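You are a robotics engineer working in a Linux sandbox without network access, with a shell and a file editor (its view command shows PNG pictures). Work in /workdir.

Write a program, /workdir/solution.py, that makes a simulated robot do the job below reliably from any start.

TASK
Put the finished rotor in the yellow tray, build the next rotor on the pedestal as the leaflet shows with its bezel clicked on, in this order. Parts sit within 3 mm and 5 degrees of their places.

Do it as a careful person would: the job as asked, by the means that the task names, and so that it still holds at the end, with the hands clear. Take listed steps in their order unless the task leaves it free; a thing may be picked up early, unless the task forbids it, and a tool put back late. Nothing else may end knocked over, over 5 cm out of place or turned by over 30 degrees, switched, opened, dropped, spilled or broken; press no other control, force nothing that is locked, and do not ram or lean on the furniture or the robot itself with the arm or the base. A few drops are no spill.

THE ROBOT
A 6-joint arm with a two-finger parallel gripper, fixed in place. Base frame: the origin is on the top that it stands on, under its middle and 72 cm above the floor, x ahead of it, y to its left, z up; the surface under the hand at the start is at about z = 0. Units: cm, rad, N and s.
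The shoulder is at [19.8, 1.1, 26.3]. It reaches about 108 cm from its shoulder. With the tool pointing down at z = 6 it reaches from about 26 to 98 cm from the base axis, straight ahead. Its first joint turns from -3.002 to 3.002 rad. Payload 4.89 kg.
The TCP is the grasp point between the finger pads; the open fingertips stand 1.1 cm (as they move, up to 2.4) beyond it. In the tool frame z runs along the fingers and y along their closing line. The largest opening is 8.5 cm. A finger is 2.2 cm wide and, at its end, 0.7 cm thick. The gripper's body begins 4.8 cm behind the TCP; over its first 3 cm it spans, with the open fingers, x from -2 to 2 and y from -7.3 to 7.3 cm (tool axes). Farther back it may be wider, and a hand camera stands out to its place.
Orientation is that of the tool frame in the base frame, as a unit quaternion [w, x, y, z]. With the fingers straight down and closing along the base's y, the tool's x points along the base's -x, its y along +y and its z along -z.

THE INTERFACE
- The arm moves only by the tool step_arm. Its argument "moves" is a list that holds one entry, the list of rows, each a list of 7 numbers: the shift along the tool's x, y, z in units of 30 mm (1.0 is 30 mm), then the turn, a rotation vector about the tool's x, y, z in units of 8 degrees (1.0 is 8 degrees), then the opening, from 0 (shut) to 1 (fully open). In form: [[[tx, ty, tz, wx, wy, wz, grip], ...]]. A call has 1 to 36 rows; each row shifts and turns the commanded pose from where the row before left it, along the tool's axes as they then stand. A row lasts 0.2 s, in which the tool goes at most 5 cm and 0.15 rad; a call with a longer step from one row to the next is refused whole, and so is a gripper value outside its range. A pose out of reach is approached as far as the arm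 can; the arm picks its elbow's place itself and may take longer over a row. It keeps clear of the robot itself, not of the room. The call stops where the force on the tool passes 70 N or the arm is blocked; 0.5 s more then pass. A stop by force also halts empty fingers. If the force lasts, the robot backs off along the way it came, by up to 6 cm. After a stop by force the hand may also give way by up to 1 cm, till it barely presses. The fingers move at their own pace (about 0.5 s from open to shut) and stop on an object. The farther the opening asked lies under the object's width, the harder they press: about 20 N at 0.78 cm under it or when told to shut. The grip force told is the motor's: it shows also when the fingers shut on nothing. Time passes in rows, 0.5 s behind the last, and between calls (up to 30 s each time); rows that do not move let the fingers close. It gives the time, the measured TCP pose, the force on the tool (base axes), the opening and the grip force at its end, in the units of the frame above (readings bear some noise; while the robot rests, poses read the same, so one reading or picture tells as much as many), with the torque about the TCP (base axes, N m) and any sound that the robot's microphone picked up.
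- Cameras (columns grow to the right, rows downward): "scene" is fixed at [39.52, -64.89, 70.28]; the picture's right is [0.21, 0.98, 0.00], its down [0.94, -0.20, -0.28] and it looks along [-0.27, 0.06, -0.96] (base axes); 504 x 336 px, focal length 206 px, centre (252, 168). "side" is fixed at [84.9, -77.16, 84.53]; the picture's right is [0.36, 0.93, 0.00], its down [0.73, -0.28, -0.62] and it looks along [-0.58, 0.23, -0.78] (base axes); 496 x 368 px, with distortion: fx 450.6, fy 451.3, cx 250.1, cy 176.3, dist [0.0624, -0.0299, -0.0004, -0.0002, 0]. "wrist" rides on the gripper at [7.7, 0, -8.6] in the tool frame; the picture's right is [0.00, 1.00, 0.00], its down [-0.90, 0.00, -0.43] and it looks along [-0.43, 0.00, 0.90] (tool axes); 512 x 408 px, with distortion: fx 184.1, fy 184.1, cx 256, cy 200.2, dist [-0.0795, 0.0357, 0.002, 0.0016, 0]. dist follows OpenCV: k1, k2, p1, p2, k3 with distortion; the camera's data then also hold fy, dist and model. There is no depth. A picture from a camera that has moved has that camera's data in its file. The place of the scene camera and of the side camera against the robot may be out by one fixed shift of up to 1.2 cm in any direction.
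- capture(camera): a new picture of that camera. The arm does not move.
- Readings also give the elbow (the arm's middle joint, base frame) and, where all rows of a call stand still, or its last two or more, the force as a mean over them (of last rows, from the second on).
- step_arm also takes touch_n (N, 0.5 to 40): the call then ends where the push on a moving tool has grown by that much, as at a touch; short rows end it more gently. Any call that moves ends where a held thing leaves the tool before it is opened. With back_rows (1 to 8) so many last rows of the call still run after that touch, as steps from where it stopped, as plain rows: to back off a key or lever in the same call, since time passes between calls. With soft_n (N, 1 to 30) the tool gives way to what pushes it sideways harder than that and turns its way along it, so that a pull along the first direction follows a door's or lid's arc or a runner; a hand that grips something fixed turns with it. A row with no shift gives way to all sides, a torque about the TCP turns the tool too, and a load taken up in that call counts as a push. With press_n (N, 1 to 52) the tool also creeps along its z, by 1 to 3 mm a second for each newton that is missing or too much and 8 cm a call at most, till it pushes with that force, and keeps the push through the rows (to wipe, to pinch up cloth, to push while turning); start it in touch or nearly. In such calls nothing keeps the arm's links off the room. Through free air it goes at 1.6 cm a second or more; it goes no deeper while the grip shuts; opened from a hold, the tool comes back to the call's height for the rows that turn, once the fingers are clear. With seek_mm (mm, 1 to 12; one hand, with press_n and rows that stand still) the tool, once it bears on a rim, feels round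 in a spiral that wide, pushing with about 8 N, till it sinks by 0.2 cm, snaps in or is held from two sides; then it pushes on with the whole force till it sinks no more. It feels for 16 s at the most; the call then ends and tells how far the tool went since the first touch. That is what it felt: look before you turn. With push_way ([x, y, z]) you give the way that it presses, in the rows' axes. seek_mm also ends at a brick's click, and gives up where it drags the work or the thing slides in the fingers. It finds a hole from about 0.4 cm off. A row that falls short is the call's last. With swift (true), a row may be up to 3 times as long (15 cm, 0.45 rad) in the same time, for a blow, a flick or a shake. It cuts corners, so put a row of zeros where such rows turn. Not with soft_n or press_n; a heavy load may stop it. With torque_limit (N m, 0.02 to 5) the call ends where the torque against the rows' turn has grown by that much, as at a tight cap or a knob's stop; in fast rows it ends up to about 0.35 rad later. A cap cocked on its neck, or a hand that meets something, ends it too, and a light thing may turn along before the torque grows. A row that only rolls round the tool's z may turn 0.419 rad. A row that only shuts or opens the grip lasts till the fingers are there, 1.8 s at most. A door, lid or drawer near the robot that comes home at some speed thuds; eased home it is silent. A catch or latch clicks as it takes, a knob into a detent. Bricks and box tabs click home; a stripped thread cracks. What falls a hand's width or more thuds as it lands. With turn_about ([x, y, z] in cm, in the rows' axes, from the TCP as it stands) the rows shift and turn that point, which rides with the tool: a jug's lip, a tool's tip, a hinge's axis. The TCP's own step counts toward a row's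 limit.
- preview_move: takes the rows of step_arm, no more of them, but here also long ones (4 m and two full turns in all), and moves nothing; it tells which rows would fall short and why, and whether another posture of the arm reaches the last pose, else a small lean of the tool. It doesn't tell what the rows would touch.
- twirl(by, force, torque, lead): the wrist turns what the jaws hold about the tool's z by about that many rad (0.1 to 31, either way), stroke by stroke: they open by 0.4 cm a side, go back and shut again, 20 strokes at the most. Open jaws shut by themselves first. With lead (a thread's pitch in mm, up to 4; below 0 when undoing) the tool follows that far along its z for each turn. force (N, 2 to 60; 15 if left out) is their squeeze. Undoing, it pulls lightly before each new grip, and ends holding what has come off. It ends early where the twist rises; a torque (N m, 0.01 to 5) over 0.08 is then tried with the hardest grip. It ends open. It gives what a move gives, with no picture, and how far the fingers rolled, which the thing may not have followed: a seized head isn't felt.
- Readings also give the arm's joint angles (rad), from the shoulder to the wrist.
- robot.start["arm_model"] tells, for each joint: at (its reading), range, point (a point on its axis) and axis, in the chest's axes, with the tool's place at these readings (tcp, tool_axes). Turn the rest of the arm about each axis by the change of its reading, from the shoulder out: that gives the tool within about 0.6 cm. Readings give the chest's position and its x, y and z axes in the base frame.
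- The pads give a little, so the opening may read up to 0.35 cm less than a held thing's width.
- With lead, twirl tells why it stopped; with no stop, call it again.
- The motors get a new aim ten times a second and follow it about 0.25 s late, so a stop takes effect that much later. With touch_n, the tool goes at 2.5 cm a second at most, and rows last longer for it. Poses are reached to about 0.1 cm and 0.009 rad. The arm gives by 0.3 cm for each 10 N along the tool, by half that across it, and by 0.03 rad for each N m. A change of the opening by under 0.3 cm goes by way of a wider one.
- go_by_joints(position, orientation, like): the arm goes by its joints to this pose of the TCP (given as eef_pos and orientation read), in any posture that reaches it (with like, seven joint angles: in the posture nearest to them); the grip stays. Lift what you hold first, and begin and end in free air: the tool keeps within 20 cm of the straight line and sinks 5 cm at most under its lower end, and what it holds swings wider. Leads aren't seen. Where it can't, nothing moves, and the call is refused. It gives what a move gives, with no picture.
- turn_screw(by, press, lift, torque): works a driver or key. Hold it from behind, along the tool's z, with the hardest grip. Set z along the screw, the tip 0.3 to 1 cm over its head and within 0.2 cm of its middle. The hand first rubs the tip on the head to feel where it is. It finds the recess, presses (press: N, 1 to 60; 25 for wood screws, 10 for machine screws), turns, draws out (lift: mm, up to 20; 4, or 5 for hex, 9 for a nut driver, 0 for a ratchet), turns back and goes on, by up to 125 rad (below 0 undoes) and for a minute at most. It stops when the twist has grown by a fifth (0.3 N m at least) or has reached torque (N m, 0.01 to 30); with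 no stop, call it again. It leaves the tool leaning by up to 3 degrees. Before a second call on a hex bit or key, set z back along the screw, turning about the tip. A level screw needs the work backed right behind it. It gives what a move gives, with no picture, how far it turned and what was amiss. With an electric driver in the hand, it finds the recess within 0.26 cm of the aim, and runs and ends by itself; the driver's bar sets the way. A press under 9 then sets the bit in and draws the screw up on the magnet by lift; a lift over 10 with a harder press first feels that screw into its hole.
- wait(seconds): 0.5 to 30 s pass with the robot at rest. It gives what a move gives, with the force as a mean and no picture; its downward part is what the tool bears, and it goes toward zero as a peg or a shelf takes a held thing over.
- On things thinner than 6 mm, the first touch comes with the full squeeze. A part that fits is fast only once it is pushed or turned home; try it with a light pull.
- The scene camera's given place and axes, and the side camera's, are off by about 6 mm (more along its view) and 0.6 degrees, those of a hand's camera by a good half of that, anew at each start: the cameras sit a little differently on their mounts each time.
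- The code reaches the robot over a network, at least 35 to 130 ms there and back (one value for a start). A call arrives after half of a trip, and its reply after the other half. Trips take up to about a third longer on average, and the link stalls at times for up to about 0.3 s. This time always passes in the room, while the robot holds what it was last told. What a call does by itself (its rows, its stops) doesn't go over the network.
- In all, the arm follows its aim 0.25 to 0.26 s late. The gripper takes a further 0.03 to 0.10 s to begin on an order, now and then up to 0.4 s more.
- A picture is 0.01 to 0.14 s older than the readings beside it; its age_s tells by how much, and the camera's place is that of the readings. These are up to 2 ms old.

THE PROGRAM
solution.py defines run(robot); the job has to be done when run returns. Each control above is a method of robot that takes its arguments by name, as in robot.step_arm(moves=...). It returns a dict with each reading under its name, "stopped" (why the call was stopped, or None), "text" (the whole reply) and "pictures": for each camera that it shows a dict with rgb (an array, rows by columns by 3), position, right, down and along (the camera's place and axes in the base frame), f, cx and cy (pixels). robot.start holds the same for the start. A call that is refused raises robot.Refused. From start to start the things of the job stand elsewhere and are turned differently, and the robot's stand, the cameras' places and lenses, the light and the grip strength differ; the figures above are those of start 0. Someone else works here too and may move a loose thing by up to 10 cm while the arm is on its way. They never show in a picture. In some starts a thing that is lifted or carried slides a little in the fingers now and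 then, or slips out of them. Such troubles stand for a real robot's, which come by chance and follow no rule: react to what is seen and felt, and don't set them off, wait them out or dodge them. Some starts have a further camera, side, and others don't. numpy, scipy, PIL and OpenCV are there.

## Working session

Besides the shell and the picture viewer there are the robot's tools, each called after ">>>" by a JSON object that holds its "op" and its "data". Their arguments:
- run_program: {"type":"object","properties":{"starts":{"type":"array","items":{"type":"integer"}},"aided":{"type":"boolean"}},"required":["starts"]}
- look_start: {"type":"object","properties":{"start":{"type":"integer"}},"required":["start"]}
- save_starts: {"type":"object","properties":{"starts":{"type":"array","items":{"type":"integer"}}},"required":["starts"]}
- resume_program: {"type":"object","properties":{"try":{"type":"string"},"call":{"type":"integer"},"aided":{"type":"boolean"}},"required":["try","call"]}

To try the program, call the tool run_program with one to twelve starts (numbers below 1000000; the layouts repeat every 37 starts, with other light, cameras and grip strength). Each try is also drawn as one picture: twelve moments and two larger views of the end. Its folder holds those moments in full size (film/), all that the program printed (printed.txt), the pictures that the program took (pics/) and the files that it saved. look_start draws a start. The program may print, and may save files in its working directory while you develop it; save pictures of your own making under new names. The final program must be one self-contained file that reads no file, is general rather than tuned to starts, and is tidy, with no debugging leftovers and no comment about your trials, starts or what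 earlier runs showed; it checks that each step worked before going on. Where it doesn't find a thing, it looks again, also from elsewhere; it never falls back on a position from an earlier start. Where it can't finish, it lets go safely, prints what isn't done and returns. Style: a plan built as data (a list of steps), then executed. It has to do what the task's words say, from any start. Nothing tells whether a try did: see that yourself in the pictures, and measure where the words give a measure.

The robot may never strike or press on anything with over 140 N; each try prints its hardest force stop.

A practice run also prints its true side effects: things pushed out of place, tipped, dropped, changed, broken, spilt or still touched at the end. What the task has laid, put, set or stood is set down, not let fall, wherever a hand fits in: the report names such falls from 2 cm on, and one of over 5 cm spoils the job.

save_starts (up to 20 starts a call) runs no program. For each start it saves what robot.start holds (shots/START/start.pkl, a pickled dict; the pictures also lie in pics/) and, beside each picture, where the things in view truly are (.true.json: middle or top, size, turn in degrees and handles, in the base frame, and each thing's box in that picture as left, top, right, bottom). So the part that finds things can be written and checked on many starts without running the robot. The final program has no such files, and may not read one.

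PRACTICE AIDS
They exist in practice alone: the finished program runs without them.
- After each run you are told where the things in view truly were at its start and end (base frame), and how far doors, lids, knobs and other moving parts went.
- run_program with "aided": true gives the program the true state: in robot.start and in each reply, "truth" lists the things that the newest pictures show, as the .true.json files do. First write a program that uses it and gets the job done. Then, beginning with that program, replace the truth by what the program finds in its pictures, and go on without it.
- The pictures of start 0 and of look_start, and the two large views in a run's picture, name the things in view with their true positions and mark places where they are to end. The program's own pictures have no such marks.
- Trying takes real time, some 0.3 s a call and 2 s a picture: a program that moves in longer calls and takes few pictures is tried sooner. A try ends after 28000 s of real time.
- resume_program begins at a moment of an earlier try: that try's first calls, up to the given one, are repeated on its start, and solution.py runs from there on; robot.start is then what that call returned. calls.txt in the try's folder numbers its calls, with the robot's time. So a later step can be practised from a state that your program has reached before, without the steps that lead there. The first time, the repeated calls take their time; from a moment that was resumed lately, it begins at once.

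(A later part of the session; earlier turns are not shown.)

>>> {"op": "run_program", "data": {"starts": [5,7,9,24,34,11,26,32,1,2,3,6], "aided": true}}

```text
start 5: the program crashed; ended at 52 s after 25 calls; force stops 0; side effects: none; picture: runs/026_start5/film.png
truly, at the start (base frame, cm): finished rotor middle [54.0, -26.8, 9.5], turned -180.0 degrees; yellow tray top [74.1, -22.3, 0.4], turned 87.0 degrees; aluminium sleeve middle [52.1, -5.5, 2.1], turned -4.0 degrees; moulded carrier middle [34.7, -35.9, 2.4], turned 163.0 degrees; drive stud middle [63.0, -33.3, 1.5], turned -69.0 degrees; drive stud middle [52.9, -14.1, 1.5], turned -132.0 degrees; drive stud middle [43.9, -43.3, 1.5], turned -109.0 degrees; steel hub middle [57.6, -34.8, 2.2], turned -33.0 degrees; tabbed bezel middle [94.5, -32.7, 1.4], turned -176.0 degrees; leaflet middle [49.6, -58.5, 13.3], turned 178.0 degrees; filter bowl middle [12.0, -37.8, 4.7], turned 180.0 degrees; leaflet middle [-5.0, -58.2, 13.3], turned 180.0 degrees
truly, at the end (base frame, cm): finished rotor middle [54.0, -26.8, 9.5], turned -180.0 degrees; yellow tray top [74.1, -22.3, 0.4], turned 87.0 degrees; aluminium sleeve middle [52.1, -5.5, 2.1], turned -4.0 degrees; moulded carrier middle [34.7, -35.9, 2.4], turned 163.0 degrees; drive stud middle [63.0, -33.3, 1.5], turned -69.0 degrees; drive stud middle [52.9, -14.1, 1.5], turned -132.0 degrees; drive stud middle [43.9, -43.3, 1.5], turned -109.0 degrees; steel hub middle [57.6, -34.8, 2.2], turned -33.0 degrees; tabbed bezel middle [94.5, -32.7, 1.4], turned -176.0 degrees; yellow tray middle [74.1, -22.3, 1.0], turned 87.0 degrees; leaflet middle [49.6, -58.5, 13.3], turned 178.0 degrees
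^^^^^^^^^^^^^^^^^^^^^^^^^^^^^^^^^^^^^^^^^^^^^^^^^^^^^^^^^^^^^^^^^^^^^^^^^^^^^^^^^^^^^^^^^^^^^^^^^^^^^^^^^^^^^^^^^^^^^^^^^^
  File "solution.py", line 1461, in say
    print(f'[{REC.calls}]', *a, file=_LOG, flush=True)
    ~~~~~^^^^^^^^^^^^^^^^^^^^^^^^^^^^^^^^^^^^^^^^^^^^^
TypeError: print() got an unexpected keyword argument 'file'
Traceback (most recent call last):
  File "solution.py", line 1534, in run
    try: _run(REC)
         ~~~~^^^^^
  File "solution.py", line 1447, in run
    builder.persist("bench", builder.look_over)
    ~~~~~~~~~~~~~~~^^^^^^^^^^^^^^^^^^^^^^^^^^^^
  File "solution.py", line 1435, in persist
    if attempt(*arguments):
       ~~~~~~~^^^^^^^^^^^^
  File "solution.py", line 1411, in look_over
    self.find_station()
    ~~~~~~~~~~~~~~~~~^^
  File "solution.py", line 1499, in g
    after(self, r, *a); return r
    ~~~~~^^^^^^^^^^^^^
  File "solution.py", line 1501, in <lambda>
    hook(Builder, 'find_station', lambda s, r: say('station', versus(ROTOR, s.things['finished rotor'].T), 'mount', s.arm.mount * [1, 1, 1, 100, 100, 100], 'rack', (inverse(s.bench) @ s.things['rack'].T)[:2, 3], 'leaf', (inverse(s.bench) @ s.things['leaflet'].T)[:2, 3], 'tray', (inverse(s.bench) @ s.things['tray'].T)[:2, 3]))
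                                               ~~~^^^^^^^^^^^^^^^^^^^^^^^^^^^^^^^^^^^^^^^^^^^^^^^^^^^^^^^^^^^^^^^^^^^^^^^^^^^^^^^^^^^^^^^^^^^^^^^^^^^^^^^^^^^^^^^^^^^^^^^^^^^^^^^^^^^^^^^^^^^^^^^^^^^^^^^^^^^^^^^^^^^^^^^^^^^^^^^^^^^^^^^^^^^^^^^^^^^^^^^^^^^^^^^^^^^^^^^^^^^^^^^^^^^^^^^^^^^^^^^^^^^^^^^^^^^^^^^^^^^^^^^^^^^^^^^^^^^^
  File "solution.py", line 1461, in say
    print(f'[{REC.calls}]', *a, file=_LOG, flush=True)
    ~~~~~^^^^^^^^^^^^^^^^^^^^^^^^^^^^^^^^^^^^^^^^^^^^^
TypeError: print() got an unexpected keyword argument 'file'

During handling of the above exception, another exception occurred:

Traceback (most recent call last):
  File "solution.py", line 1535, in run
    except Exception: traceback.print_exc(); say(traceback.format_exc())
                                             ~~~^^^^^^^^^^^^^^^^^^^^^^^^
  File "solution.py", line 1461, in say
    print(f'[{REC.calls}]', *a, file=_LOG, flush=True)
    ~~~~~^^^^^^^^^^^^^^^^^^^^^^^^^^^^^^^^^^^^^^^^^^^^^
TypeError: print() got an unexpected keyword argument 'file'

start 7: the program crashed; ended at 53 s after 25 calls; force stops 0; side effects: none; picture: runs/026_start7/film.png
truly, at the start (base frame, cm): finished rotor middle [60.7, 29.8, 9.5], turned -135.0 degrees; yellow tray top [68.4, 48.8, 0.4], turned 117.0 degrees; aluminium sleeve middle [39.9, 28.2, 2.1], turned 73.0 degrees; moulded carrier middle [58.9, 15.1, 2.4], turned 85.0 degrees; drive stud middle [77.3, 35.5, 1.5], turned -49.0 degrees; drive stud middle [53.8, 39.3, 1.5], turned -13.0 degrees; drive stud middle [61.7, 38.5, 1.2], turned -26.0 degrees; steel hub middle [82.4, 42.8, 2.2], turned 77.0 degrees; tabbed bezel middle [89.2, 57.0, 1.4], turned -93.0 degrees; leaflet middle [79.3, 6.7, 13.3], turned -139.0 degrees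; filter bowl middle [38.7, -7.6, 4.7], turned -135.0 degrees; baffle nut middle [29.6, 1.6, 0.8], turned -135.0 degrees
truly, at the end (base frame, cm): finished rotor middle [60.7, 29.8, 9.5], turned -135.0 degrees; yellow tray top [68.4, 48.8, 0.4], turned 117.0 degrees; aluminium sleeve middle [39.9, 28.2, 2.1], turned 73.0 degrees; moulded carrier middle [58.9, 15.1, 2.4], turned 85.0 degrees; drive stud middle [77.3, 35.5, 1.5], turned -49.0 degrees; drive stud middle [53.8, 39.3, 1.5], turned -13.0 degrees; drive stud middle [61.7, 38.5, 1.2], turned -26.0 degrees; steel hub middle [82.4, 42.8, 2.2], turned 77.0 degrees; tabbed bezel middle [89.2, 57.0, 1.4], turned -93.0 degrees; yellow tray middle [68.4, 48.8, 1.0], turned 117.0 degrees; leaflet middle [79.3, 6.7, 13.3], turned -139.0 degrees
^^^^^^^^^^^^^^^^^^^^^^^^^^^^^^^^^^^^^^^^^^^^^^^^^^^^^^^^^^^^^^^^^^^^^^^^^^^^^^^^^^^^^^^^^^^^^^^^^^^^^^^^^^^^^^^^^^^^^^^^^^
  File "solution.py", line 1461, in say
    print(f'[{REC.calls}]', *a, file=_LOG, flush=True)
    ~~~~~^^^^^^^^^^^^^^^^^^^^^^^^^^^^^^^^^^^^^^^^^^^^^
TypeError: print() got an unexpected keyword argument 'file'
Traceback (most recent call last):
  File "solution.py", line 1534, in run
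    try: _run(REC)
         ~~~~^^^^^
  File "solution.py", line 1447, in run
    builder.persist("bench", builder.look_over)
    ~~~~~~~~~~~~~~~^^^^^^^^^^^^^^^^^^^^^^^^^^^^
  File "solution.py", line 1435, in persist
    if attempt(*arguments):
       ~~~~~~~^^^^^^^^^^^^
  File "solution.py", line 1411, in look_over
    self.find_station()
    ~~~~~~~~~~~~~~~~~^^
  File "solution.py", line 1499, in g
    after(self, r, *a); return r
    ~~~~~^^^^^^^^^^^^^
  File "solution.py", line 1501, in <lambda>
    hook(Builder, 'find_station', lambda s, r: say('station', versus(ROTOR, s.things['finished rotor'].T), 'mount', s.arm.mount * [1, 1, 1, 100, 100, 100], 'rack', (inverse(s.bench) @ s.things['rack'].T)[:2, 3], 'leaf', (inverse(s.bench) @ s.things['leaflet'].T)[:2, 3], 'tray', (inverse(s.bench) @ s.things['tray'].T)[:2, 3]))
                                               ~~~^^^^^^^^^^^^^^^^^^^^^^^^^^^^^^^^^^^^^^^^^^^^^^^^^^^^^^^^^^^^^^^^^^^^^^^^^^^^^^^^^^^^^^^^^^^^^^^^^^^^^^^^^^^^^^^^^^^^^^^^^^^^^^^^^^^^^^^^^^^^^^^^^^^^^^^^^^^^^^^^^^^^^^^^^^^^^^^^^^^^^^^^^^^^^^^^^^^^^^^^^^^^^^^^^^^^^^^^^^^^^^^^^^^^^^^^^^^^^^^^^^^^^^^^^^^^^^^^^^^^^^^^^^^^^^^^^^^^
  File "solution.py", line 1461, in say
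    print(f'[{REC.calls}]', *a, file=_LOG, flush=True)
    ~~~~~^^^^^^^^^^^^^^^^^^^^^^^^^^^^^^^^^^^^^^^^^^^^^
TypeError: print() got an unexpected keyword argument 'file'

During handling of the above exception, another exception occurred:

Traceback (most recent call last):
  File "solution.py", line 1535, in run
    except Exception: traceback.print_exc(); say(traceback.format_exc())
                                             ~~~^^^^^^^^^^^^^^^^^^^^^^^^
  File "solution.py", line 1461, in say
    print(f'[{REC.calls}]', *a, file=_LOG, flush=True)
    ~~~~~^^^^^^^^^^^^^^^^^^^^^^^^^^^^^^^^^^^^^^^^^^^^^
TypeError: print() got an unexpected keyword argument 'file'

start 9: the program crashed; ended at 50 s after 25 calls; force stops 0; side effects: none; picture: runs/026_start9/film.png
truly, at the start (base frame, cm): finished rotor middle [54.0, -26.8, 9.5], turned -180.0 degrees; yellow tray top [68.4, -24.8, 0.4], turned 94.0 degrees; aluminium sleeve middle [44.1, -5.8, 2.1], turned -139.0 degrees; moulded carrier middle [34.8, -35.7, 2.4], turned 33.0 degrees; drive stud middle [87.5, -47.0, 1.5], turned 126.0 degrees; drive stud middle [82.7, -33.8, 1.5], turned 29.0 degrees; drive stud middle [46.9, -34.9, 1.5], turned 124.0 degrees; steel hub middle [84.8, -24.7, 2.2], turned 166.0 degrees; tabbed bezel middle [96.9, -30.6, 1.4], turned -101.0 degrees; yellow tray middle [68.4, -24.8, 1.0], turned 94.0 degrees
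truly, at the end (base frame, cm): finished rotor middle [54.0, -26.8, 9.5], turned -180.0 degrees; yellow tray top [68.4, -24.8, 0.4], turned 94.0 degrees; aluminium sleeve middle [44.1, -5.8, 2.1], turned -139.0 degrees; moulded carrier middle [34.8, -35.7, 2.4], turned 33.0 degrees; drive stud middle [87.5, -47.0, 1.5], turned 126.0 degrees; drive stud middle [82.7, -33.8, 1.5], turned 29.0 degrees; steel hub middle [84.8, -24.7, 2.2], turned 166.0 degrees; tabbed bezel middle [96.9, -30.6, 1.4], turned -101.0 degrees; yellow tray middle [68.4, -24.8, 1.0], turned 94.0 degrees; leaflet middle [62.5, -55.2, 13.3], turned 180.0 degrees
^^^^^^^^^^^^^^^^^^^^^^^^^^^^^^^^^^^^^^^^^^^^^^^^^^^^^^^^^^^^^^^^^^^^^^^^^^^^^^^^^^^^^^^^^^^^^^^^^^^^^^^^^^^^^^^^^^^^^^^^^^
  File "solution.py", line 1461, in say
    print(f'[{REC.calls}]', *a, file=_LOG, flush=True)
    ~~~~~^^^^^^^^^^^^^^^^^^^^^^^^^^^^^^^^^^^^^^^^^^^^^
TypeError: print() got an unexpected keyword argument 'file'
Traceback (most recent call last):
  File "solution.py", line 1534, in run
    try: _run(REC)
         ~~~~^^^^^
  File "solution.py", line 1447, in run
    builder.persist("bench", builder.look_over)
    ~~~~~~~~~~~~~~~^^^^^^^^^^^^^^^^^^^^^^^^^^^^
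  File "solution.py", line 1435, in persist
    if attempt(*arguments):
       ~~~~~~~^^^^^^^^^^^^
  File "solution.py", line 1411, in look_over
    self.find_station()
    ~~~~~~~~~~~~~~~~~^^
  File "solution.py", line 1499, in g
    after(self, r, *a); return r
    ~~~~~^^^^^^^^^^^^^
  File "solution.py", line 1501, in <lambda>
    hook(Builder, 'find_station', lambda s, r: say('station', versus(ROTOR, s.things['finished rotor'].T), 'mount', s.arm.mount * [1, 1, 1, 100, 100, 100], 'rack', (inverse(s.bench) @ s.things['rack'].T)[:2, 3], 'leaf', (inverse(s.bench) @ s.things['leaflet'].T)[:2, 3], 'tray', (inverse(s.bench) @ s.things['tray'].T)[:2, 3]))
                                               ~~~^^^^^^^^^^^^^^^^^^^^^^^^^^^^^^^^^^^^^^^^^^^^^^^^^^^^^^^^^^^^^^^^^^^^^^^^^^^^^^^^^^^^^^^^^^^^^^^^^^^^^^^^^^^^^^^^^^^^^^^^^^^^^^^^^^^^^^^^^^^^^^^^^^^^^^^^^^^^^^^^^^^^^^^^^^^^^^^^^^^^^^^^^^^^^^^^^^^^^^^^^^^^^^^^^^^^^^^^^^^^^^^^^^^^^^^^^^^^^^^^^^^^^^^^^^^^^^^^^^^^^^^^^^^^^^^^^^^^
  File "solution.py", line 1461, in say
    print(f'[{REC.calls}]', *a, file=_LOG, flush=True)
    ~~~~~^^^^^^^^^^^^^^^^^^^^^^^^^^^^^^^^^^^^^^^^^^^^^
TypeError: print() got an unexpected keyword argument 'file'

During handling of the above exception, another exception occurred:

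Traceback (most recent call last):
  File "solution.py", line 1535, in run
    except Exception: traceback.print_exc(); say(traceback.format_exc())
                                             ~~~^^^^^^^^^^^^^^^^^^^^^^^^
  File "solution.py", line 1461, in say
    print(f'[{REC.calls}]', *a, file=_LOG, flush=True)
    ~~~~~^^^^^^^^^^^^^^^^^^^^^^^^^^^^^^^^^^^^^^^^^^^^^
TypeError: print() got an unexpected keyword argument 'file'

start 24: the program crashed; ended at 53 s after 25 calls; force stops 0; side effects: none; picture: runs/026_start24/film.png
truly, at the start (base frame, cm): finished rotor middle [74.0, -26.8, 9.5], turned -180.0 degrees; yellow tray top [88.8, -25.9, 0.4], turned 92.0 degrees; aluminium sleeve middle [60.3, -17.6, 2.1], turned -153.0 degrees; moulded carrier middle [49.5, -39.7, 2.4], turned -81.0 degrees; drive stud middle [72.6, -42.3, 1.5], turned 151.0 degrees; drive stud middle [62.7, -37.5, 1.5], turned 12.0 degrees; drive stud middle [58.5, -31.9, 1.5], turned 150.0 degrees; steel hub middle [72.8, -19.5, 2.2], turned -178.0 degrees; tabbed bezel middle [107.9, -19.6, 1.4], turned -58.0 degrees; baffle nut middle [32.0, -24.8, 0.8], turned 180.0 degrees
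truly, at the end (base frame, cm): finished rotor middle [74.0, -26.8, 9.5], turned -180.0 degrees; yellow tray top [88.8, -25.9, 0.4], turned 92.0 degrees; aluminium sleeve middle [60.3, -17.6, 2.1], turned -153.0 degrees; moulded carrier middle [49.5, -39.7, 2.4], turned -81.0 degrees; drive stud middle [72.6, -42.3, 1.5], turned 151.0 degrees; drive stud middle [62.7, -37.5, 1.5], turned 12.0 degrees; drive stud middle [58.5, -31.9, 1.5], turned 150.0 degrees; steel hub middle [72.8, -19.5, 2.2], turned -178.0 degrees; tabbed bezel middle [107.9, -19.6, 1.4], turned -58.0 degrees; yellow tray middle [88.8, -25.9, 1.0], turned 92.0 degrees; leaflet middle [78.0, -58.2, 13.3], turned 180.0 degrees
^^^^^^^^^^^^^^^^^^^^^^^^^^^^^^^^^^^^^^^^^^^^^^^^^^^^^^^^^^^^^^^^^^^^^^^^^^^^^^^^^^^^^^^^^^^^^^^^^^^^^^^^^^^^^^^^^^^^^^^^^^
  File "solution.py", line 1461, in say
    print(f'[{REC.calls}]', *a, file=_LOG, flush=True)
    ~~~~~^^^^^^^^^^^^^^^^^^^^^^^^^^^^^^^^^^^^^^^^^^^^^
TypeError: print() got an unexpected keyword argument 'file'
Traceback (most recent call last):
  File "solution.py", line 1534, in run
    try: _run(REC)
         ~~~~^^^^^
  File "solution.py", line 1447, in run
    builder.persist("bench", builder.look_over)
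    ~~~~~~~~~~~~~~~^^^^^^^^^^^^^^^^^^^^^^^^^^^^
  File "solution.py", line 1435, in persist
    if attempt(*arguments):
       ~~~~~~~^^^^^^^^^^^^
  File "solution.py", line 1411, in look_over
    self.find_station()
    ~~~~~~~~~~~~~~~~~^^
  File "solution.py", line 1499, in g
    after(self, r, *a); return r
    ~~~~~^^^^^^^^^^^^^
  File "solution.py", line 1501, in <lambda>
    hook(Builder, 'find_station', lambda s, r: say('station', versus(ROTOR, s.things['finished rotor'].T), 'mount', s.arm.mount * [1, 1, 1, 100, 100, 100], 'rack', (inverse(s.bench) @ s.things['rack'].T)[:2, 3], 'leaf', (inverse(s.bench) @ s.things['leaflet'].T)[:2, 3], 'tray', (inverse(s.bench) @ s.things['tray'].T)[:2, 3]))
                                               ~~~^^^^^^^^^^^^^^^^^^^^^^^^^^^^^^^^^^^^^^^^^^^^^^^^^^^^^^^^^^^^^^^^^^^^^^^^^^^^^^^^^^^^^^^^^^^^^^^^^^^^^^^^^^^^^^^^^^^^^^^^^^^^^^^^^^^^^^^^^^^^^^^^^^^^^^^^^^^^^^^^^^^^^^^^^^^^^^^^^^^^^^^^^^^^^^^^^^^^^^^^^^^^^^^^^^^^^^^^^^^^^^^^^^^^^^^^^^^^^^^^^^^^^^^^^^^^^^^^^^^^^^^^^^^^^^^^^^^^
  File "solution.py", line 1461, in say
    print(f'[{REC.calls}]', *a, file=_LOG, flush=True)
    ~~~~~^^^^^^^^^^^^^^^^^^^^^^^^^^^^^^^^^^^^^^^^^^^^^
TypeError: print() got an unexpected keyword argument 'file'

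During handling of the above exception, another exception occurred:

Traceback (most recent call last):
  File "solution.py", line 1535, in run
    except Exception: traceback.print_exc(); say(traceback.format_exc())
                                             ~~~^^^^^^^^^^^^^^^^^^^^^^^^
  File "solution.py", line 1461, in say
    print(f'[{REC.calls}]', *a, file=_LOG, flush=True)
    ~~~~~^^^^^^^^^^^^^^^^^^^^^^^^^^^^^^^^^^^^^^^^^^^^^
TypeError: print() got an unexpected keyword argument 'file'

start 34: the program crashed; ended at 52 s after 25 calls; force stops 0; side effects: none; picture: runs/026_start34/film.png
truly, at the start (base frame, cm): finished rotor middle [59.0, -26.8, 9.5], turned 180.0 degrees; yellow tray top [78.7, -20.2, 0.4], turned -33.0 degrees; aluminium sleeve middle [38.3, -38.0, 2.1], turned -30.0 degrees; moulded carrier middle [55.2, -37.6, 2.4], turned -106.0 degrees; drive stud middle [92.5, -51.3, 1.5], turned 74.0 degrees; drive stud middle [57.5, -17.3, 1.5], turned -122.0 degrees; drive stud middle [82.2, -38.1, 1.5], turned 110.0 degrees; steel hub middle [76.0, -36.2, 1.6], turned -115.0 degrees; tabbed bezel middle [98.5, -21.3, 1.4], turned 70.0 degrees; filter bowl middle [17.0, -37.8, 4.7], turned 180.0 degrees; leaflet middle [0.0, -58.2, 13.3], turned 180.0 degrees; baffle nut middle [17.0, -24.8, 0.8], turned 180.0 degrees; clogged element middle [-14.0, -38.8, 2.0], turned 180.0 degrees
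truly, at the end (base frame, cm): finished rotor middle [59.0, -26.8, 9.5], turned 180.0 degrees; yellow tray top [78.7, -20.2, 0.4], turned -33.0 degrees; aluminium sleeve middle [38.3, -38.0, 2.1], turned -30.0 degrees; moulded carrier middle [55.2, -37.6, 2.4], turned -106.0 degrees; drive stud middle [92.5, -51.3, 1.5], turned 74.0 degrees; drive stud middle [57.5, -17.3, 1.5], turned -122.0 degrees; drive stud middle [82.2, -38.1, 1.5], turned 110.0 degrees; steel hub middle [76.0, -36.2, 1.6], turned -115.0 degrees; tabbed bezel middle [98.5, -21.3, 1.4], turned 70.0 degrees; yellow tray middle [78.7, -20.2, 1.0], turned -33.0 degrees; leaflet middle [66.8, -57.1, 13.3], turned -177.0 degrees
^^^^^^^^^^^^^^^^^^^^^^^^^^^^^^^^^^^^^^^^^^^^^^^^^^^^^^^^^^^^^^^^^^^^^^^^^^^^^^^^^^^^^^^^^^^^^^^^^^^^^^^^^^^^^^^^^^^^^^^^^^
  File "solution.py", line 1461, in say
    print(f'[{REC.calls}]', *a, file=_LOG, flush=True)
    ~~~~~^^^^^^^^^^^^^^^^^^^^^^^^^^^^^^^^^^^^^^^^^^^^^
TypeError: print() got an unexpected keyword argument 'file'
Traceback (most recent call last):
  File "solution.py", line 1534, in run
    try: _run(REC)
         ~~~~^^^^^
  File "solution.py", line 1447, in run
    builder.persist("bench", builder.look_over)
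    ~~~~~~~~~~~~~~~^^^^^^^^^^^^^^^^^^^^^^^^^^^^
  File "solution.py", line 1435, in persist
    if attempt(*arguments):
       ~~~~~~~^^^^^^^^^^^^
  File "solution.py", line 1411, in look_over
    self.find_station()
    ~~~~~~~~~~~~~~~~~^^
  File "solution.py", line 1499, in g
    after(self, r, *a); return r
    ~~~~~^^^^^^^^^^^^^
  File "solution.py", line 1501, in <lambda>
    hook(Builder, 'find_station', lambda s, r: say('station', versus(ROTOR, s.things['finished rotor'].T), 'mount', s.arm.mount * [1, 1, 1, 100, 100, 100], 'rack', (inverse(s.bench) @ s.things['rack'].T)[:2, 3], 'leaf', (inverse(s.bench) @ s.things['leaflet'].T)[:2, 3], 'tray', (inverse(s.bench) @ s.things['tray'].T)[:2, 3]))
                                               ~~~^^^^^^^^^^^^^^^^^^^^^^^^^^^^^^^^^^^^^^^^^^^^^^^^^^^^^^^^^^^^^^^^^^^^^^^^^^^^^^^^^^^^^^^^^^^^^^^^^^^^^^^^^^^^^^^^^^^^^^^^^^^^^^^^^^^^^^^^^^^^^^^^^^^^^^^^^^^^^^^^^^^^^^^^^^^^^^^^^^^^^^^^^^^^^^^^^^^^^^^^^^^^^^^^^^^^^^^^^^^^^^^^^^^^^^^^^^^^^^^^^^^^^^^^^^^^^^^^^^^^^^^^^^^^^^^^^^^^
  File "solution.py", line 1461, in say
    print(f'[{REC.calls}]', *a, file=_LOG, flush=True)
    ~~~~~^^^^^^^^^^^^^^^^^^^^^^^^^^^^^^^^^^^^^^^^^^^^^
TypeError: print() got an unexpected keyword argument 'file'

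During handling of the above exception, another exception occurred:

Traceback (most recent call last):
  File "solution.py", line 1535, in run
    except Exception: traceback.print_exc(); say(traceback.format_exc())
                                             ~~~^^^^^^^^^^^^^^^^^^^^^^^^
  File "solution.py", line 1461, in say
    print(f'[{REC.calls}]', *a, file=_LOG, flush=True)
    ~~~~~^^^^^^^^^^^^^^^^^^^^^^^^^^^^^^^^^^^^^^^^^^^^^
TypeError: print() got an unexpected keyword argument 'file'

start 11: the program crashed; ended at 49 s after 24 calls; force stops 0; side effects: none; picture: runs/026_start11/film.png
truly, at the start (base frame, cm): finished rotor middle [21.8, 54.0, 9.5], turned -90.0 degrees; yellow tray top [21.0, 69.9, 0.4], turned 105.0 degrees; aluminium sleeve middle [6.3, 40.0, 2.1], turned -149.0 degrees; moulded carrier middle [33.1, 47.6, 2.4], turned -85.0 degrees; drive stud middle [18.6, 99.1, 1.5], turned 45.0 degrees; drive stud middle [16.2, 47.6, 1.4], turned -45.0 degrees; drive stud middle [26.6, 31.3, 1.5], turned 82.0 degrees; steel hub middle [2.6, 63.4, 2.2], turned 177.0 degrees; tabbed bezel middle [32.0, 97.2, 1.4], turned 21.0 degrees; leaflet middle [52.8, 54.2, 13.3], turned -93.0 degrees; filter bowl middle [32.8, 12.0, 4.7], turned -90.0 degrees
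truly, at the end (base frame, cm): finished rotor middle [21.8, 54.0, 9.5], turned -90.0 degrees; yellow tray top [21.0, 69.9, 0.4], turned 105.0 degrees; aluminium sleeve middle [6.3, 40.0, 2.1], turned -149.0 degrees; moulded carrier middle [33.1, 47.6, 2.4], turned -85.0 degrees; drive stud middle [18.6, 99.1, 1.5], turned 45.0 degrees; drive stud middle [16.2, 47.6, 1.4], turned -45.0 degrees; drive stud middle [26.6, 31.3, 1.5], turned 82.0 degrees; steel hub middle [2.6, 63.4, 2.2], turned 177.0 degrees; tabbed bezel middle [32.0, 97.2, 1.4], turned 21.0 degrees; yellow tray middle [21.0, 69.9, 1.0], turned 105.0 degrees; leaflet middle [52.8, 54.2, 13.3], turned -93.0 degrees
^^^^^^^^^^^^^^^^^^^^^^^^^^^^^^^^^^^^^^^^^^^^^^^^^^^^^^^^^^^^^^^^^^^^^^^^^^^^^^^^^^^^^^^^^^^^^^^^^^^^^^^^^^^^^^^^^^^^^^^^^^
  File "solution.py", line 1461, in say
    print(f'[{REC.calls}]', *a, file=_LOG, flush=True)
    ~~~~~^^^^^^^^^^^^^^^^^^^^^^^^^^^^^^^^^^^^^^^^^^^^^
TypeError: print() got an unexpected keyword argument 'file'
Traceback (most recent call last):
  File "solution.py", line 1534, in run
    try: _run(REC)
         ~~~~^^^^^
  File "solution.py", line 1447, in run
    builder.persist("bench", builder.look_over)
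    ~~~~~~~~~~~~~~~^^^^^^^^^^^^^^^^^^^^^^^^^^^^
  File "solution.py", line 1435, in persist
    if attempt(*arguments):
       ~~~~~~~^^^^^^^^^^^^
  File "solution.py", line 1411, in look_over
    self.find_station()
    ~~~~~~~~~~~~~~~~~^^
  File "solution.py", line 1499, in g
    after(self, r, *a); return r
    ~~~~~^^^^^^^^^^^^^
  File "solution.py", line 1501, in <lambda>
    hook(Builder, 'find_station', lambda s, r: say('station', versus(ROTOR, s.things['finished rotor'].T), 'mount', s.arm.mount * [1, 1, 1, 100, 100, 100], 'rack', (inverse(s.bench) @ s.things['rack'].T)[:2, 3], 'leaf', (inverse(s.bench) @ s.things['leaflet'].T)[:2, 3], 'tray', (inverse(s.bench) @ s.things['tray'].T)[:2, 3]))
                                               ~~~^^^^^^^^^^^^^^^^^^^^^^^^^^^^^^^^^^^^^^^^^^^^^^^^^^^^^^^^^^^^^^^^^^^^^^^^^^^^^^^^^^^^^^^^^^^^^^^^^^^^^^^^^^^^^^^^^^^^^^^^^^^^^^^^^^^^^^^^^^^^^^^^^^^^^^^^^^^^^^^^^^^^^^^^^^^^^^^^^^^^^^^^^^^^^^^^^^^^^^^^^^^^^^^^^^^^^^^^^^^^^^^^^^^^^^^^^^^^^^^^^^^^^^^^^^^^^^^^^^^^^^^^^^^^^^^^^^^^
  File "solution.py", line 1461, in say
    print(f'[{REC.calls}]', *a, file=_LOG, flush=True)
    ~~~~~^^^^^^^^^^^^^^^^^^^^^^^^^^^^^^^^^^^^^^^^^^^^^
TypeError: print() got an unexpected keyword argument 'file'

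During handling of the above exception, another exception occurred:

Traceback (most recent call last):
  File "solution.py", line 1535, in run
    except Exception: traceback.print_exc(); say(traceback.format_exc())
                                             ~~~^^^^^^^^^^^^^^^^^^^^^^^^
  File "solution.py", line 1461, in say
    print(f'[{REC.calls}]', *a, file=_LOG, flush=True)
    ~~~~~^^^^^^^^^^^^^^^^^^^^^^^^^^^^^^^^^^^^^^^^^^^^^
TypeError: print() got an unexpected keyword argument 'file'

start 26: the program crashed; ended at 50 s after 25 calls; force stops 0; side effects: none; picture: runs/026_start26/film.png
truly, at the start (base frame, cm): finished rotor middle [22.8, -53.6, 9.5], turned 135.0 degrees; yellow tray top [39.5, -63.6, 0.4], turned -134.0 degrees; aluminium sleeve middle [34.4, -42.3, 2.1], turned 125.0 degrees; moulded carrier middle [11.5, -58.9, 2.4], turned 3.0 degrees; drive stud middle [31.8, -78.0, 1.5], turned 166.0 degrees; drive stud middle [31.1, -71.9, 1.5], turned 175.0 degrees; drive stud middle [26.0, -61.4, 1.5], turned 29.0 degrees; steel hub middle [27.3, -86.4, 1.7], turned 143.0 degrees; tabbed bezel middle [50.7, -81.1, 1.4], turned -76.0 degrees; yellow tray middle [39.5, -63.6, 1.0], turned -134.0 degrees
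truly, at the end (base frame, cm): finished rotor middle [22.8, -53.6, 9.5], turned 135.0 degrees; yellow tray top [39.5, -63.6, 0.4], turned -134.0 degrees; aluminium sleeve middle [34.4, -42.3, 2.1], turned 125.0 degrees; moulded carrier middle [11.5, -58.9, 2.4], turned 3.0 degrees; drive stud middle [31.8, -78.0, 1.5], turned 166.0 degrees; drive stud middle [31.1, -71.9, 1.5], turned 175.0 degrees; drive stud middle [26.0, -61.4, 1.5], turned 29.0 degrees; steel hub middle [27.3, -86.4, 1.7], turned 143.0 degrees; tabbed bezel middle [50.7, -81.1, 1.4], turned -76.0 degrees; yellow tray middle [39.5, -63.6, 1.0], turned -134.0 degrees; leaflet middle [0.5, -76.2, 13.3], turned 135.0 degrees
^^^^^^^^^^^^^^^^^^^^^^^^^^^^^^^^^^^^^^^^^^^^^^^^^^^^^^^^^^^^^^^^^^^^^^^^^^^^^^^^^^^^^^^^^^^^^^^^^^^^^^^^^^^^^^^^^^^^^^^^^^
  File "solution.py", line 1461, in say
    print(f'[{REC.calls}]', *a, file=_LOG, flush=True)
    ~~~~~^^^^^^^^^^^^^^^^^^^^^^^^^^^^^^^^^^^^^^^^^^^^^
TypeError: print() got an unexpected keyword argument 'file'
Traceback (most recent call last):
  File "solution.py", line 1534, in run
    try: _run(REC)
         ~~~~^^^^^
  File "solution.py", line 1447, in run
    builder.persist("bench", builder.look_over)
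    ~~~~~~~~~~~~~~~^^^^^^^^^^^^^^^^^^^^^^^^^^^^
  File "solution.py", line 1435, in persist
    if attempt(*arguments):
       ~~~~~~~^^^^^^^^^^^^
  File "solution.py", line 1411, in look_over
    self.find_station()
    ~~~~~~~~~~~~~~~~~^^
  File "solution.py", line 1499, in g
    after(self, r, *a); return r
    ~~~~~^^^^^^^^^^^^^
  File "solution.py", line 1501, in <lambda>
    hook(Builder, 'find_station', lambda s, r: say('station', versus(ROTOR, s.things['finished rotor'].T), 'mount', s.arm.mount * [1, 1, 1, 100, 100, 100], 'rack', (inverse(s.bench) @ s.things['rack'].T)[:2, 3], 'leaf', (inverse(s.bench) @ s.things['leaflet'].T)[:2, 3], 'tray', (inverse(s.bench) @ s.things['tray'].T)[:2, 3]))
                                               ~~~^^^^^^^^^^^^^^^^^^^^^^^^^^^^^^^^^^^^^^^^^^^^^^^^^^^^^^^^^^^^^^^^^^^^^^^^^^^^^^^^^^^^^^^^^^^^^^^^^^^^^^^^^^^^^^^^^^^^^^^^^^^^^^^^^^^^^^^^^^^^^^^^^^^^^^^^^^^^^^^^^^^^^^^^^^^^^^^^^^^^^^^^^^^^^^^^^^^^^^^^^^^^^^^^^^^^^^^^^^^^^^^^^^^^^^^^^^^^^^^^^^^^^^^^^^^^^^^^^^^^^^^^^^^^^^^^^^^^
  File "solution.py", line 1461, in say
    print(f'[{REC.calls}]', *a, file=_LOG, flush=True)
    ~~~~~^^^^^^^^^^^^^^^^^^^^^^^^^^^^^^^^^^^^^^^^^^^^^
TypeError: print() got an unexpected keyword argument 'file'

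During handling of the above exception, another exception occurred:

Traceback (most recent call last):
  File "solution.py", line 1535, in run
    except Exception: traceback.print_exc(); say(traceback.format_exc())
                                             ~~~^^^^^^^^^^^^^^^^^^^^^^^^
  File "solution.py", line 1461, in say
    print(f'[{REC.calls}]', *a, file=_LOG, flush=True)
    ~~~~~^^^^^^^^^^^^^^^^^^^^^^^^^^^^^^^^^^^^^^^^^^^^^
TypeError: print() got an unexpected keyword argument 'file'

start 32: the program crashed; ended at 50 s after 24 calls; force stops 0; side effects: none; picture: runs/026_start32/film.png
truly, at the start (base frame, cm): finished rotor middle [64.0, -26.8, 9.5], turned -180.0 degrees; yellow tray top [84.0, -20.2, 0.4], turned 0.0 degrees; aluminium sleeve middle [36.0, -16.7, 2.1], turned 89.0 degrees; moulded carrier middle [37.0, -37.1, 2.4], turned 108.0 degrees; drive stud middle [100.4, -11.1, 1.5], turned 8.0 degrees; drive stud middle [62.3, -14.4, 1.5], turned -45.0 degrees; drive stud middle [63.4, -41.2, 1.5], turned -126.0 degrees; steel hub middle [65.2, -19.1, 2.2], turned 166.0 degrees; tabbed bezel middle [102.1, -38.3, 1.4], turned 63.0 degrees; filter bowl middle [22.0, -37.8, 4.7], turned 180.0 degrees; leaflet middle [5.0, -58.2, 13.3], turned 180.0 degrees
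truly, at the end (base frame, cm): finished rotor middle [64.0, -26.8, 9.5], turned -180.0 degrees; yellow tray top [84.0, -20.2, 0.4], turned 0.0 degrees; aluminium sleeve middle [36.0, -16.7, 2.1], turned 89.0 degrees; moulded carrier middle [37.0, -37.1, 2.4], turned 108.0 degrees; drive stud middle [100.4, -11.1, 1.5], turned 8.0 degrees; drive stud middle [62.3, -14.4, 1.5], turned -45.0 degrees; drive stud middle [63.4, -41.2, 1.5], turned -126.0 degrees; steel hub middle [65.2, -19.1, 2.2], turned 166.0 degrees; tabbed bezel middle [102.1, -38.3, 1.4], turned 63.0 degrees; yellow tray middle [84.0, -20.2, 1.0], turned 0.0 degrees; leaflet middle [70.8, -57.9, 13.3], turned 177.0 degrees
^^^^^^^^^^^^^^^^^^^^^^^^^^^^^^^^^^^^^^^^^^^^^^^^^^^^^^^^^^^^^^^^^^^^^^^^^^^^^^^^^^^^^^^^^^^^^^^^^^^^^^^^^^^^^^^^^^^^^^^^^^
  File "solution.py", line 1461, in say
    print(f'[{REC.calls}]', *a, file=_LOG, flush=True)
    ~~~~~^^^^^^^^^^^^^^^^^^^^^^^^^^^^^^^^^^^^^^^^^^^^^
TypeError: print() got an unexpected keyword argument 'file'
Traceback (most recent call last):
  File "solution.py", line 1534, in run
    try: _run(REC)
         ~~~~^^^^^
  File "solution.py", line 1447, in run
    builder.persist("bench", builder.look_over)
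    ~~~~~~~~~~~~~~~^^^^^^^^^^^^^^^^^^^^^^^^^^^^
  File "solution.py", line 1435, in persist
    if attempt(*arguments):
       ~~~~~~~^^^^^^^^^^^^
  File "solution.py", line 1411, in look_over
    self.find_station()
    ~~~~~~~~~~~~~~~~~^^
  File "solution.py", line 1499, in g
    after(self, r, *a); return r
    ~~~~~^^^^^^^^^^^^^
  File "solution.py", line 1501, in <lambda>
    hook(Builder, 'find_station', lambda s, r: say('station', versus(ROTOR, s.things['finished rotor'].T), 'mount', s.arm.mount * [1, 1, 1, 100, 100, 100], 'rack', (inverse(s.bench) @ s.things['rack'].T)[:2, 3], 'leaf', (inverse(s.bench) @ s.things['leaflet'].T)[:2, 3], 'tray', (inverse(s.bench) @ s.things['tray'].T)[:2, 3]))
                                               ~~~^^^^^^^^^^^^^^^^^^^^^^^^^^^^^^^^^^^^^^^^^^^^^^^^^^^^^^^^^^^^^^^^^^^^^^^^^^^^^^^^^^^^^^^^^^^^^^^^^^^^^^^^^^^^^^^^^^^^^^^^^^^^^^^^^^^^^^^^^^^^^^^^^^^^^^^^^^^^^^^^^^^^^^^^^^^^^^^^^^^^^^^^^^^^^^^^^^^^^^^^^^^^^^^^^^^^^^^^^^^^^^^^^^^^^^^^^^^^^^^^^^^^^^^^^^^^^^^^^^^^^^^^^^^^^^^^^^^^
  File "solution.py", line 1461, in say
    print(f'[{REC.calls}]', *a, file=_LOG, flush=True)
    ~~~~~^^^^^^^^^^^^^^^^^^^^^^^^^^^^^^^^^^^^^^^^^^^^^
TypeError: print() got an unexpected keyword argument 'file'

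During handling of the above exception, another exception occurred:

Traceback (most recent call last):
  File "solution.py", line 1535, in run
    except Exception: traceback.print_exc(); say(traceback.format_exc())
                                             ~~~^^^^^^^^^^^^^^^^^^^^^^^^
  File "solution.py", line 1461, in say
    print(f'[{REC.calls}]', *a, file=_LOG, flush=True)
    ~~~~~^^^^^^^^^^^^^^^^^^^^^^^^^^^^^^^^^^^^^^^^^^^^^
TypeError: print() got an unexpected keyword argument 'file'

start 1: the program crashed; ended at 50 s after 25 calls; force stops 0; side effects: none; picture: runs/026_start1/film.png
truly, at the start (base frame, cm): finished rotor middle [59.0, -26.8, 9.5], turned -180.0 degrees; yellow tray top [78.0, -25.8, 0.4], turned 180.0 degrees; aluminium sleeve middle [36.1, -6.6, 2.1], turned -112.0 degrees; moulded carrier middle [43.2, -32.0, 2.4], turned 128.0 degrees; drive stud middle [63.0, -37.6, 1.5], turned -120.0 degrees; drive stud middle [60.7, -42.2, 1.5], turned 136.0 degrees; drive stud middle [57.8, -14.0, 1.5], turned 19.0 degrees; steel hub middle [65.9, -15.4, 2.2], turned 20.0 degrees; tabbed bezel middle [99.1, -25.7, 1.4], turned -52.0 degrees; yellow tray middle [78.0, -25.8, 1.0], turned 180.0 degrees; leaflet middle [63.0, -58.6, 13.3], turned 180.0 degrees
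truly, at the end (base frame, cm): finished rotor middle [59.0, -26.8, 9.5], turned -180.0 degrees; yellow tray top [78.0, -25.8, 0.4], turned 180.0 degrees; aluminium sleeve middle [36.1, -6.6, 2.1], turned -112.0 degrees; moulded carrier middle [43.2, -32.0, 2.4], turned 128.0 degrees; drive stud middle [63.0, -37.6, 1.5], turned -120.0 degrees; drive stud middle [60.7, -42.2, 1.5], turned 136.0 degrees; drive stud middle [57.8, -14.0, 1.5], turned 19.0 degrees; steel hub middle [65.9, -15.4, 2.2], turned 20.0 degrees; tabbed bezel middle [99.1, -25.7, 1.4], turned -52.0 degrees; yellow tray middle [78.0, -25.8, 1.0], turned 180.0 degrees; leaflet middle [63.0, -58.6, 13.3], turned 180.0 degrees
^^^^^^^^^^^^^^^^^^^^^^^^^^^^^^^^^^^^^^^^^^^^^^^^^^^^^^^^^^^^^^^^^^^^^^^^^^^^^^^^^^^^^^^^^^^^^^^^^^^^^^^^^^^^^^^^^^^^^^^^^^
  File "solution.py", line 1461, in say
    print(f'[{REC.calls}]', *a, file=_LOG, flush=True)
    ~~~~~^^^^^^^^^^^^^^^^^^^^^^^^^^^^^^^^^^^^^^^^^^^^^
TypeError: print() got an unexpected keyword argument 'file'
Traceback (most recent call last):
  File "solution.py", line 1534, in run
    try: _run(REC)
         ~~~~^^^^^
  File "solution.py", line 1447, in run
    builder.persist("bench", builder.look_over)
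    ~~~~~~~~~~~~~~~^^^^^^^^^^^^^^^^^^^^^^^^^^^^
  File "solution.py", line 1435, in persist
    if attempt(*arguments):
       ~~~~~~~^^^^^^^^^^^^
  File "solution.py", line 1411, in look_over
    self.find_station()
    ~~~~~~~~~~~~~~~~~^^
  File "solution.py", line 1499, in g
    after(self, r, *a); return r
    ~~~~~^^^^^^^^^^^^^
  File "solution.py", line 1501, in <lambda>
    hook(Builder, 'find_station', lambda s, r: say('station', versus(ROTOR, s.things['finished rotor'].T), 'mount', s.arm.mount * [1, 1, 1, 100, 100, 100], 'rack', (inverse(s.bench) @ s.things['rack'].T)[:2, 3], 'leaf', (inverse(s.bench) @ s.things['leaflet'].T)[:2, 3], 'tray', (inverse(s.bench) @ s.things['tray'].T)[:2, 3]))
                                               ~~~^^^^^^^^^^^^^^^^^^^^^^^^^^^^^^^^^^^^^^^^^^^^^^^^^^^^^^^^^^^^^^^^^^^^^^^^^^^^^^^^^^^^^^^^^^^^^^^^^^^^^^^^^^^^^^^^^^^^^^^^^^^^^^^^^^^^^^^^^^^^^^^^^^^^^^^^^^^^^^^^^^^^^^^^^^^^^^^^^^^^^^^^^^^^^^^^^^^^^^^^^^^^^^^^^^^^^^^^^^^^^^^^^^^^^^^^^^^^^^^^^^^^^^^^^^^^^^^^^^^^^^^^^^^^^^^^^^^^
  File "solution.py", line 1461, in say
    print(f'[{REC.calls}]', *a, file=_LOG, flush=True)
    ~~~~~^^^^^^^^^^^^^^^^^^^^^^^^^^^^^^^^^^^^^^^^^^^^^
TypeError: print() got an unexpected keyword argument 'file'

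During handling of the above exception, another exception occurred:

Traceback (most recent call last):
  File "solution.py", line 1535, in run
    except Exception: traceback.print_exc(); say(traceback.format_exc())
                                             ~~~^^^^^^^^^^^^^^^^^^^^^^^^
  File "solution.py", line 1461, in say
    print(f'[{REC.calls}]', *a, file=_LOG, flush=True)
    ~~~~~^^^^^^^^^^^^^^^^^^^^^^^^^^^^^^^^^^^^^^^^^^^^^
TypeError: print() got an unexpected keyword argument 'file'

start 2: the program crashed; ended at 51 s after 25 calls; force stops 0; side effects: none; picture: runs/026_start2/film.png
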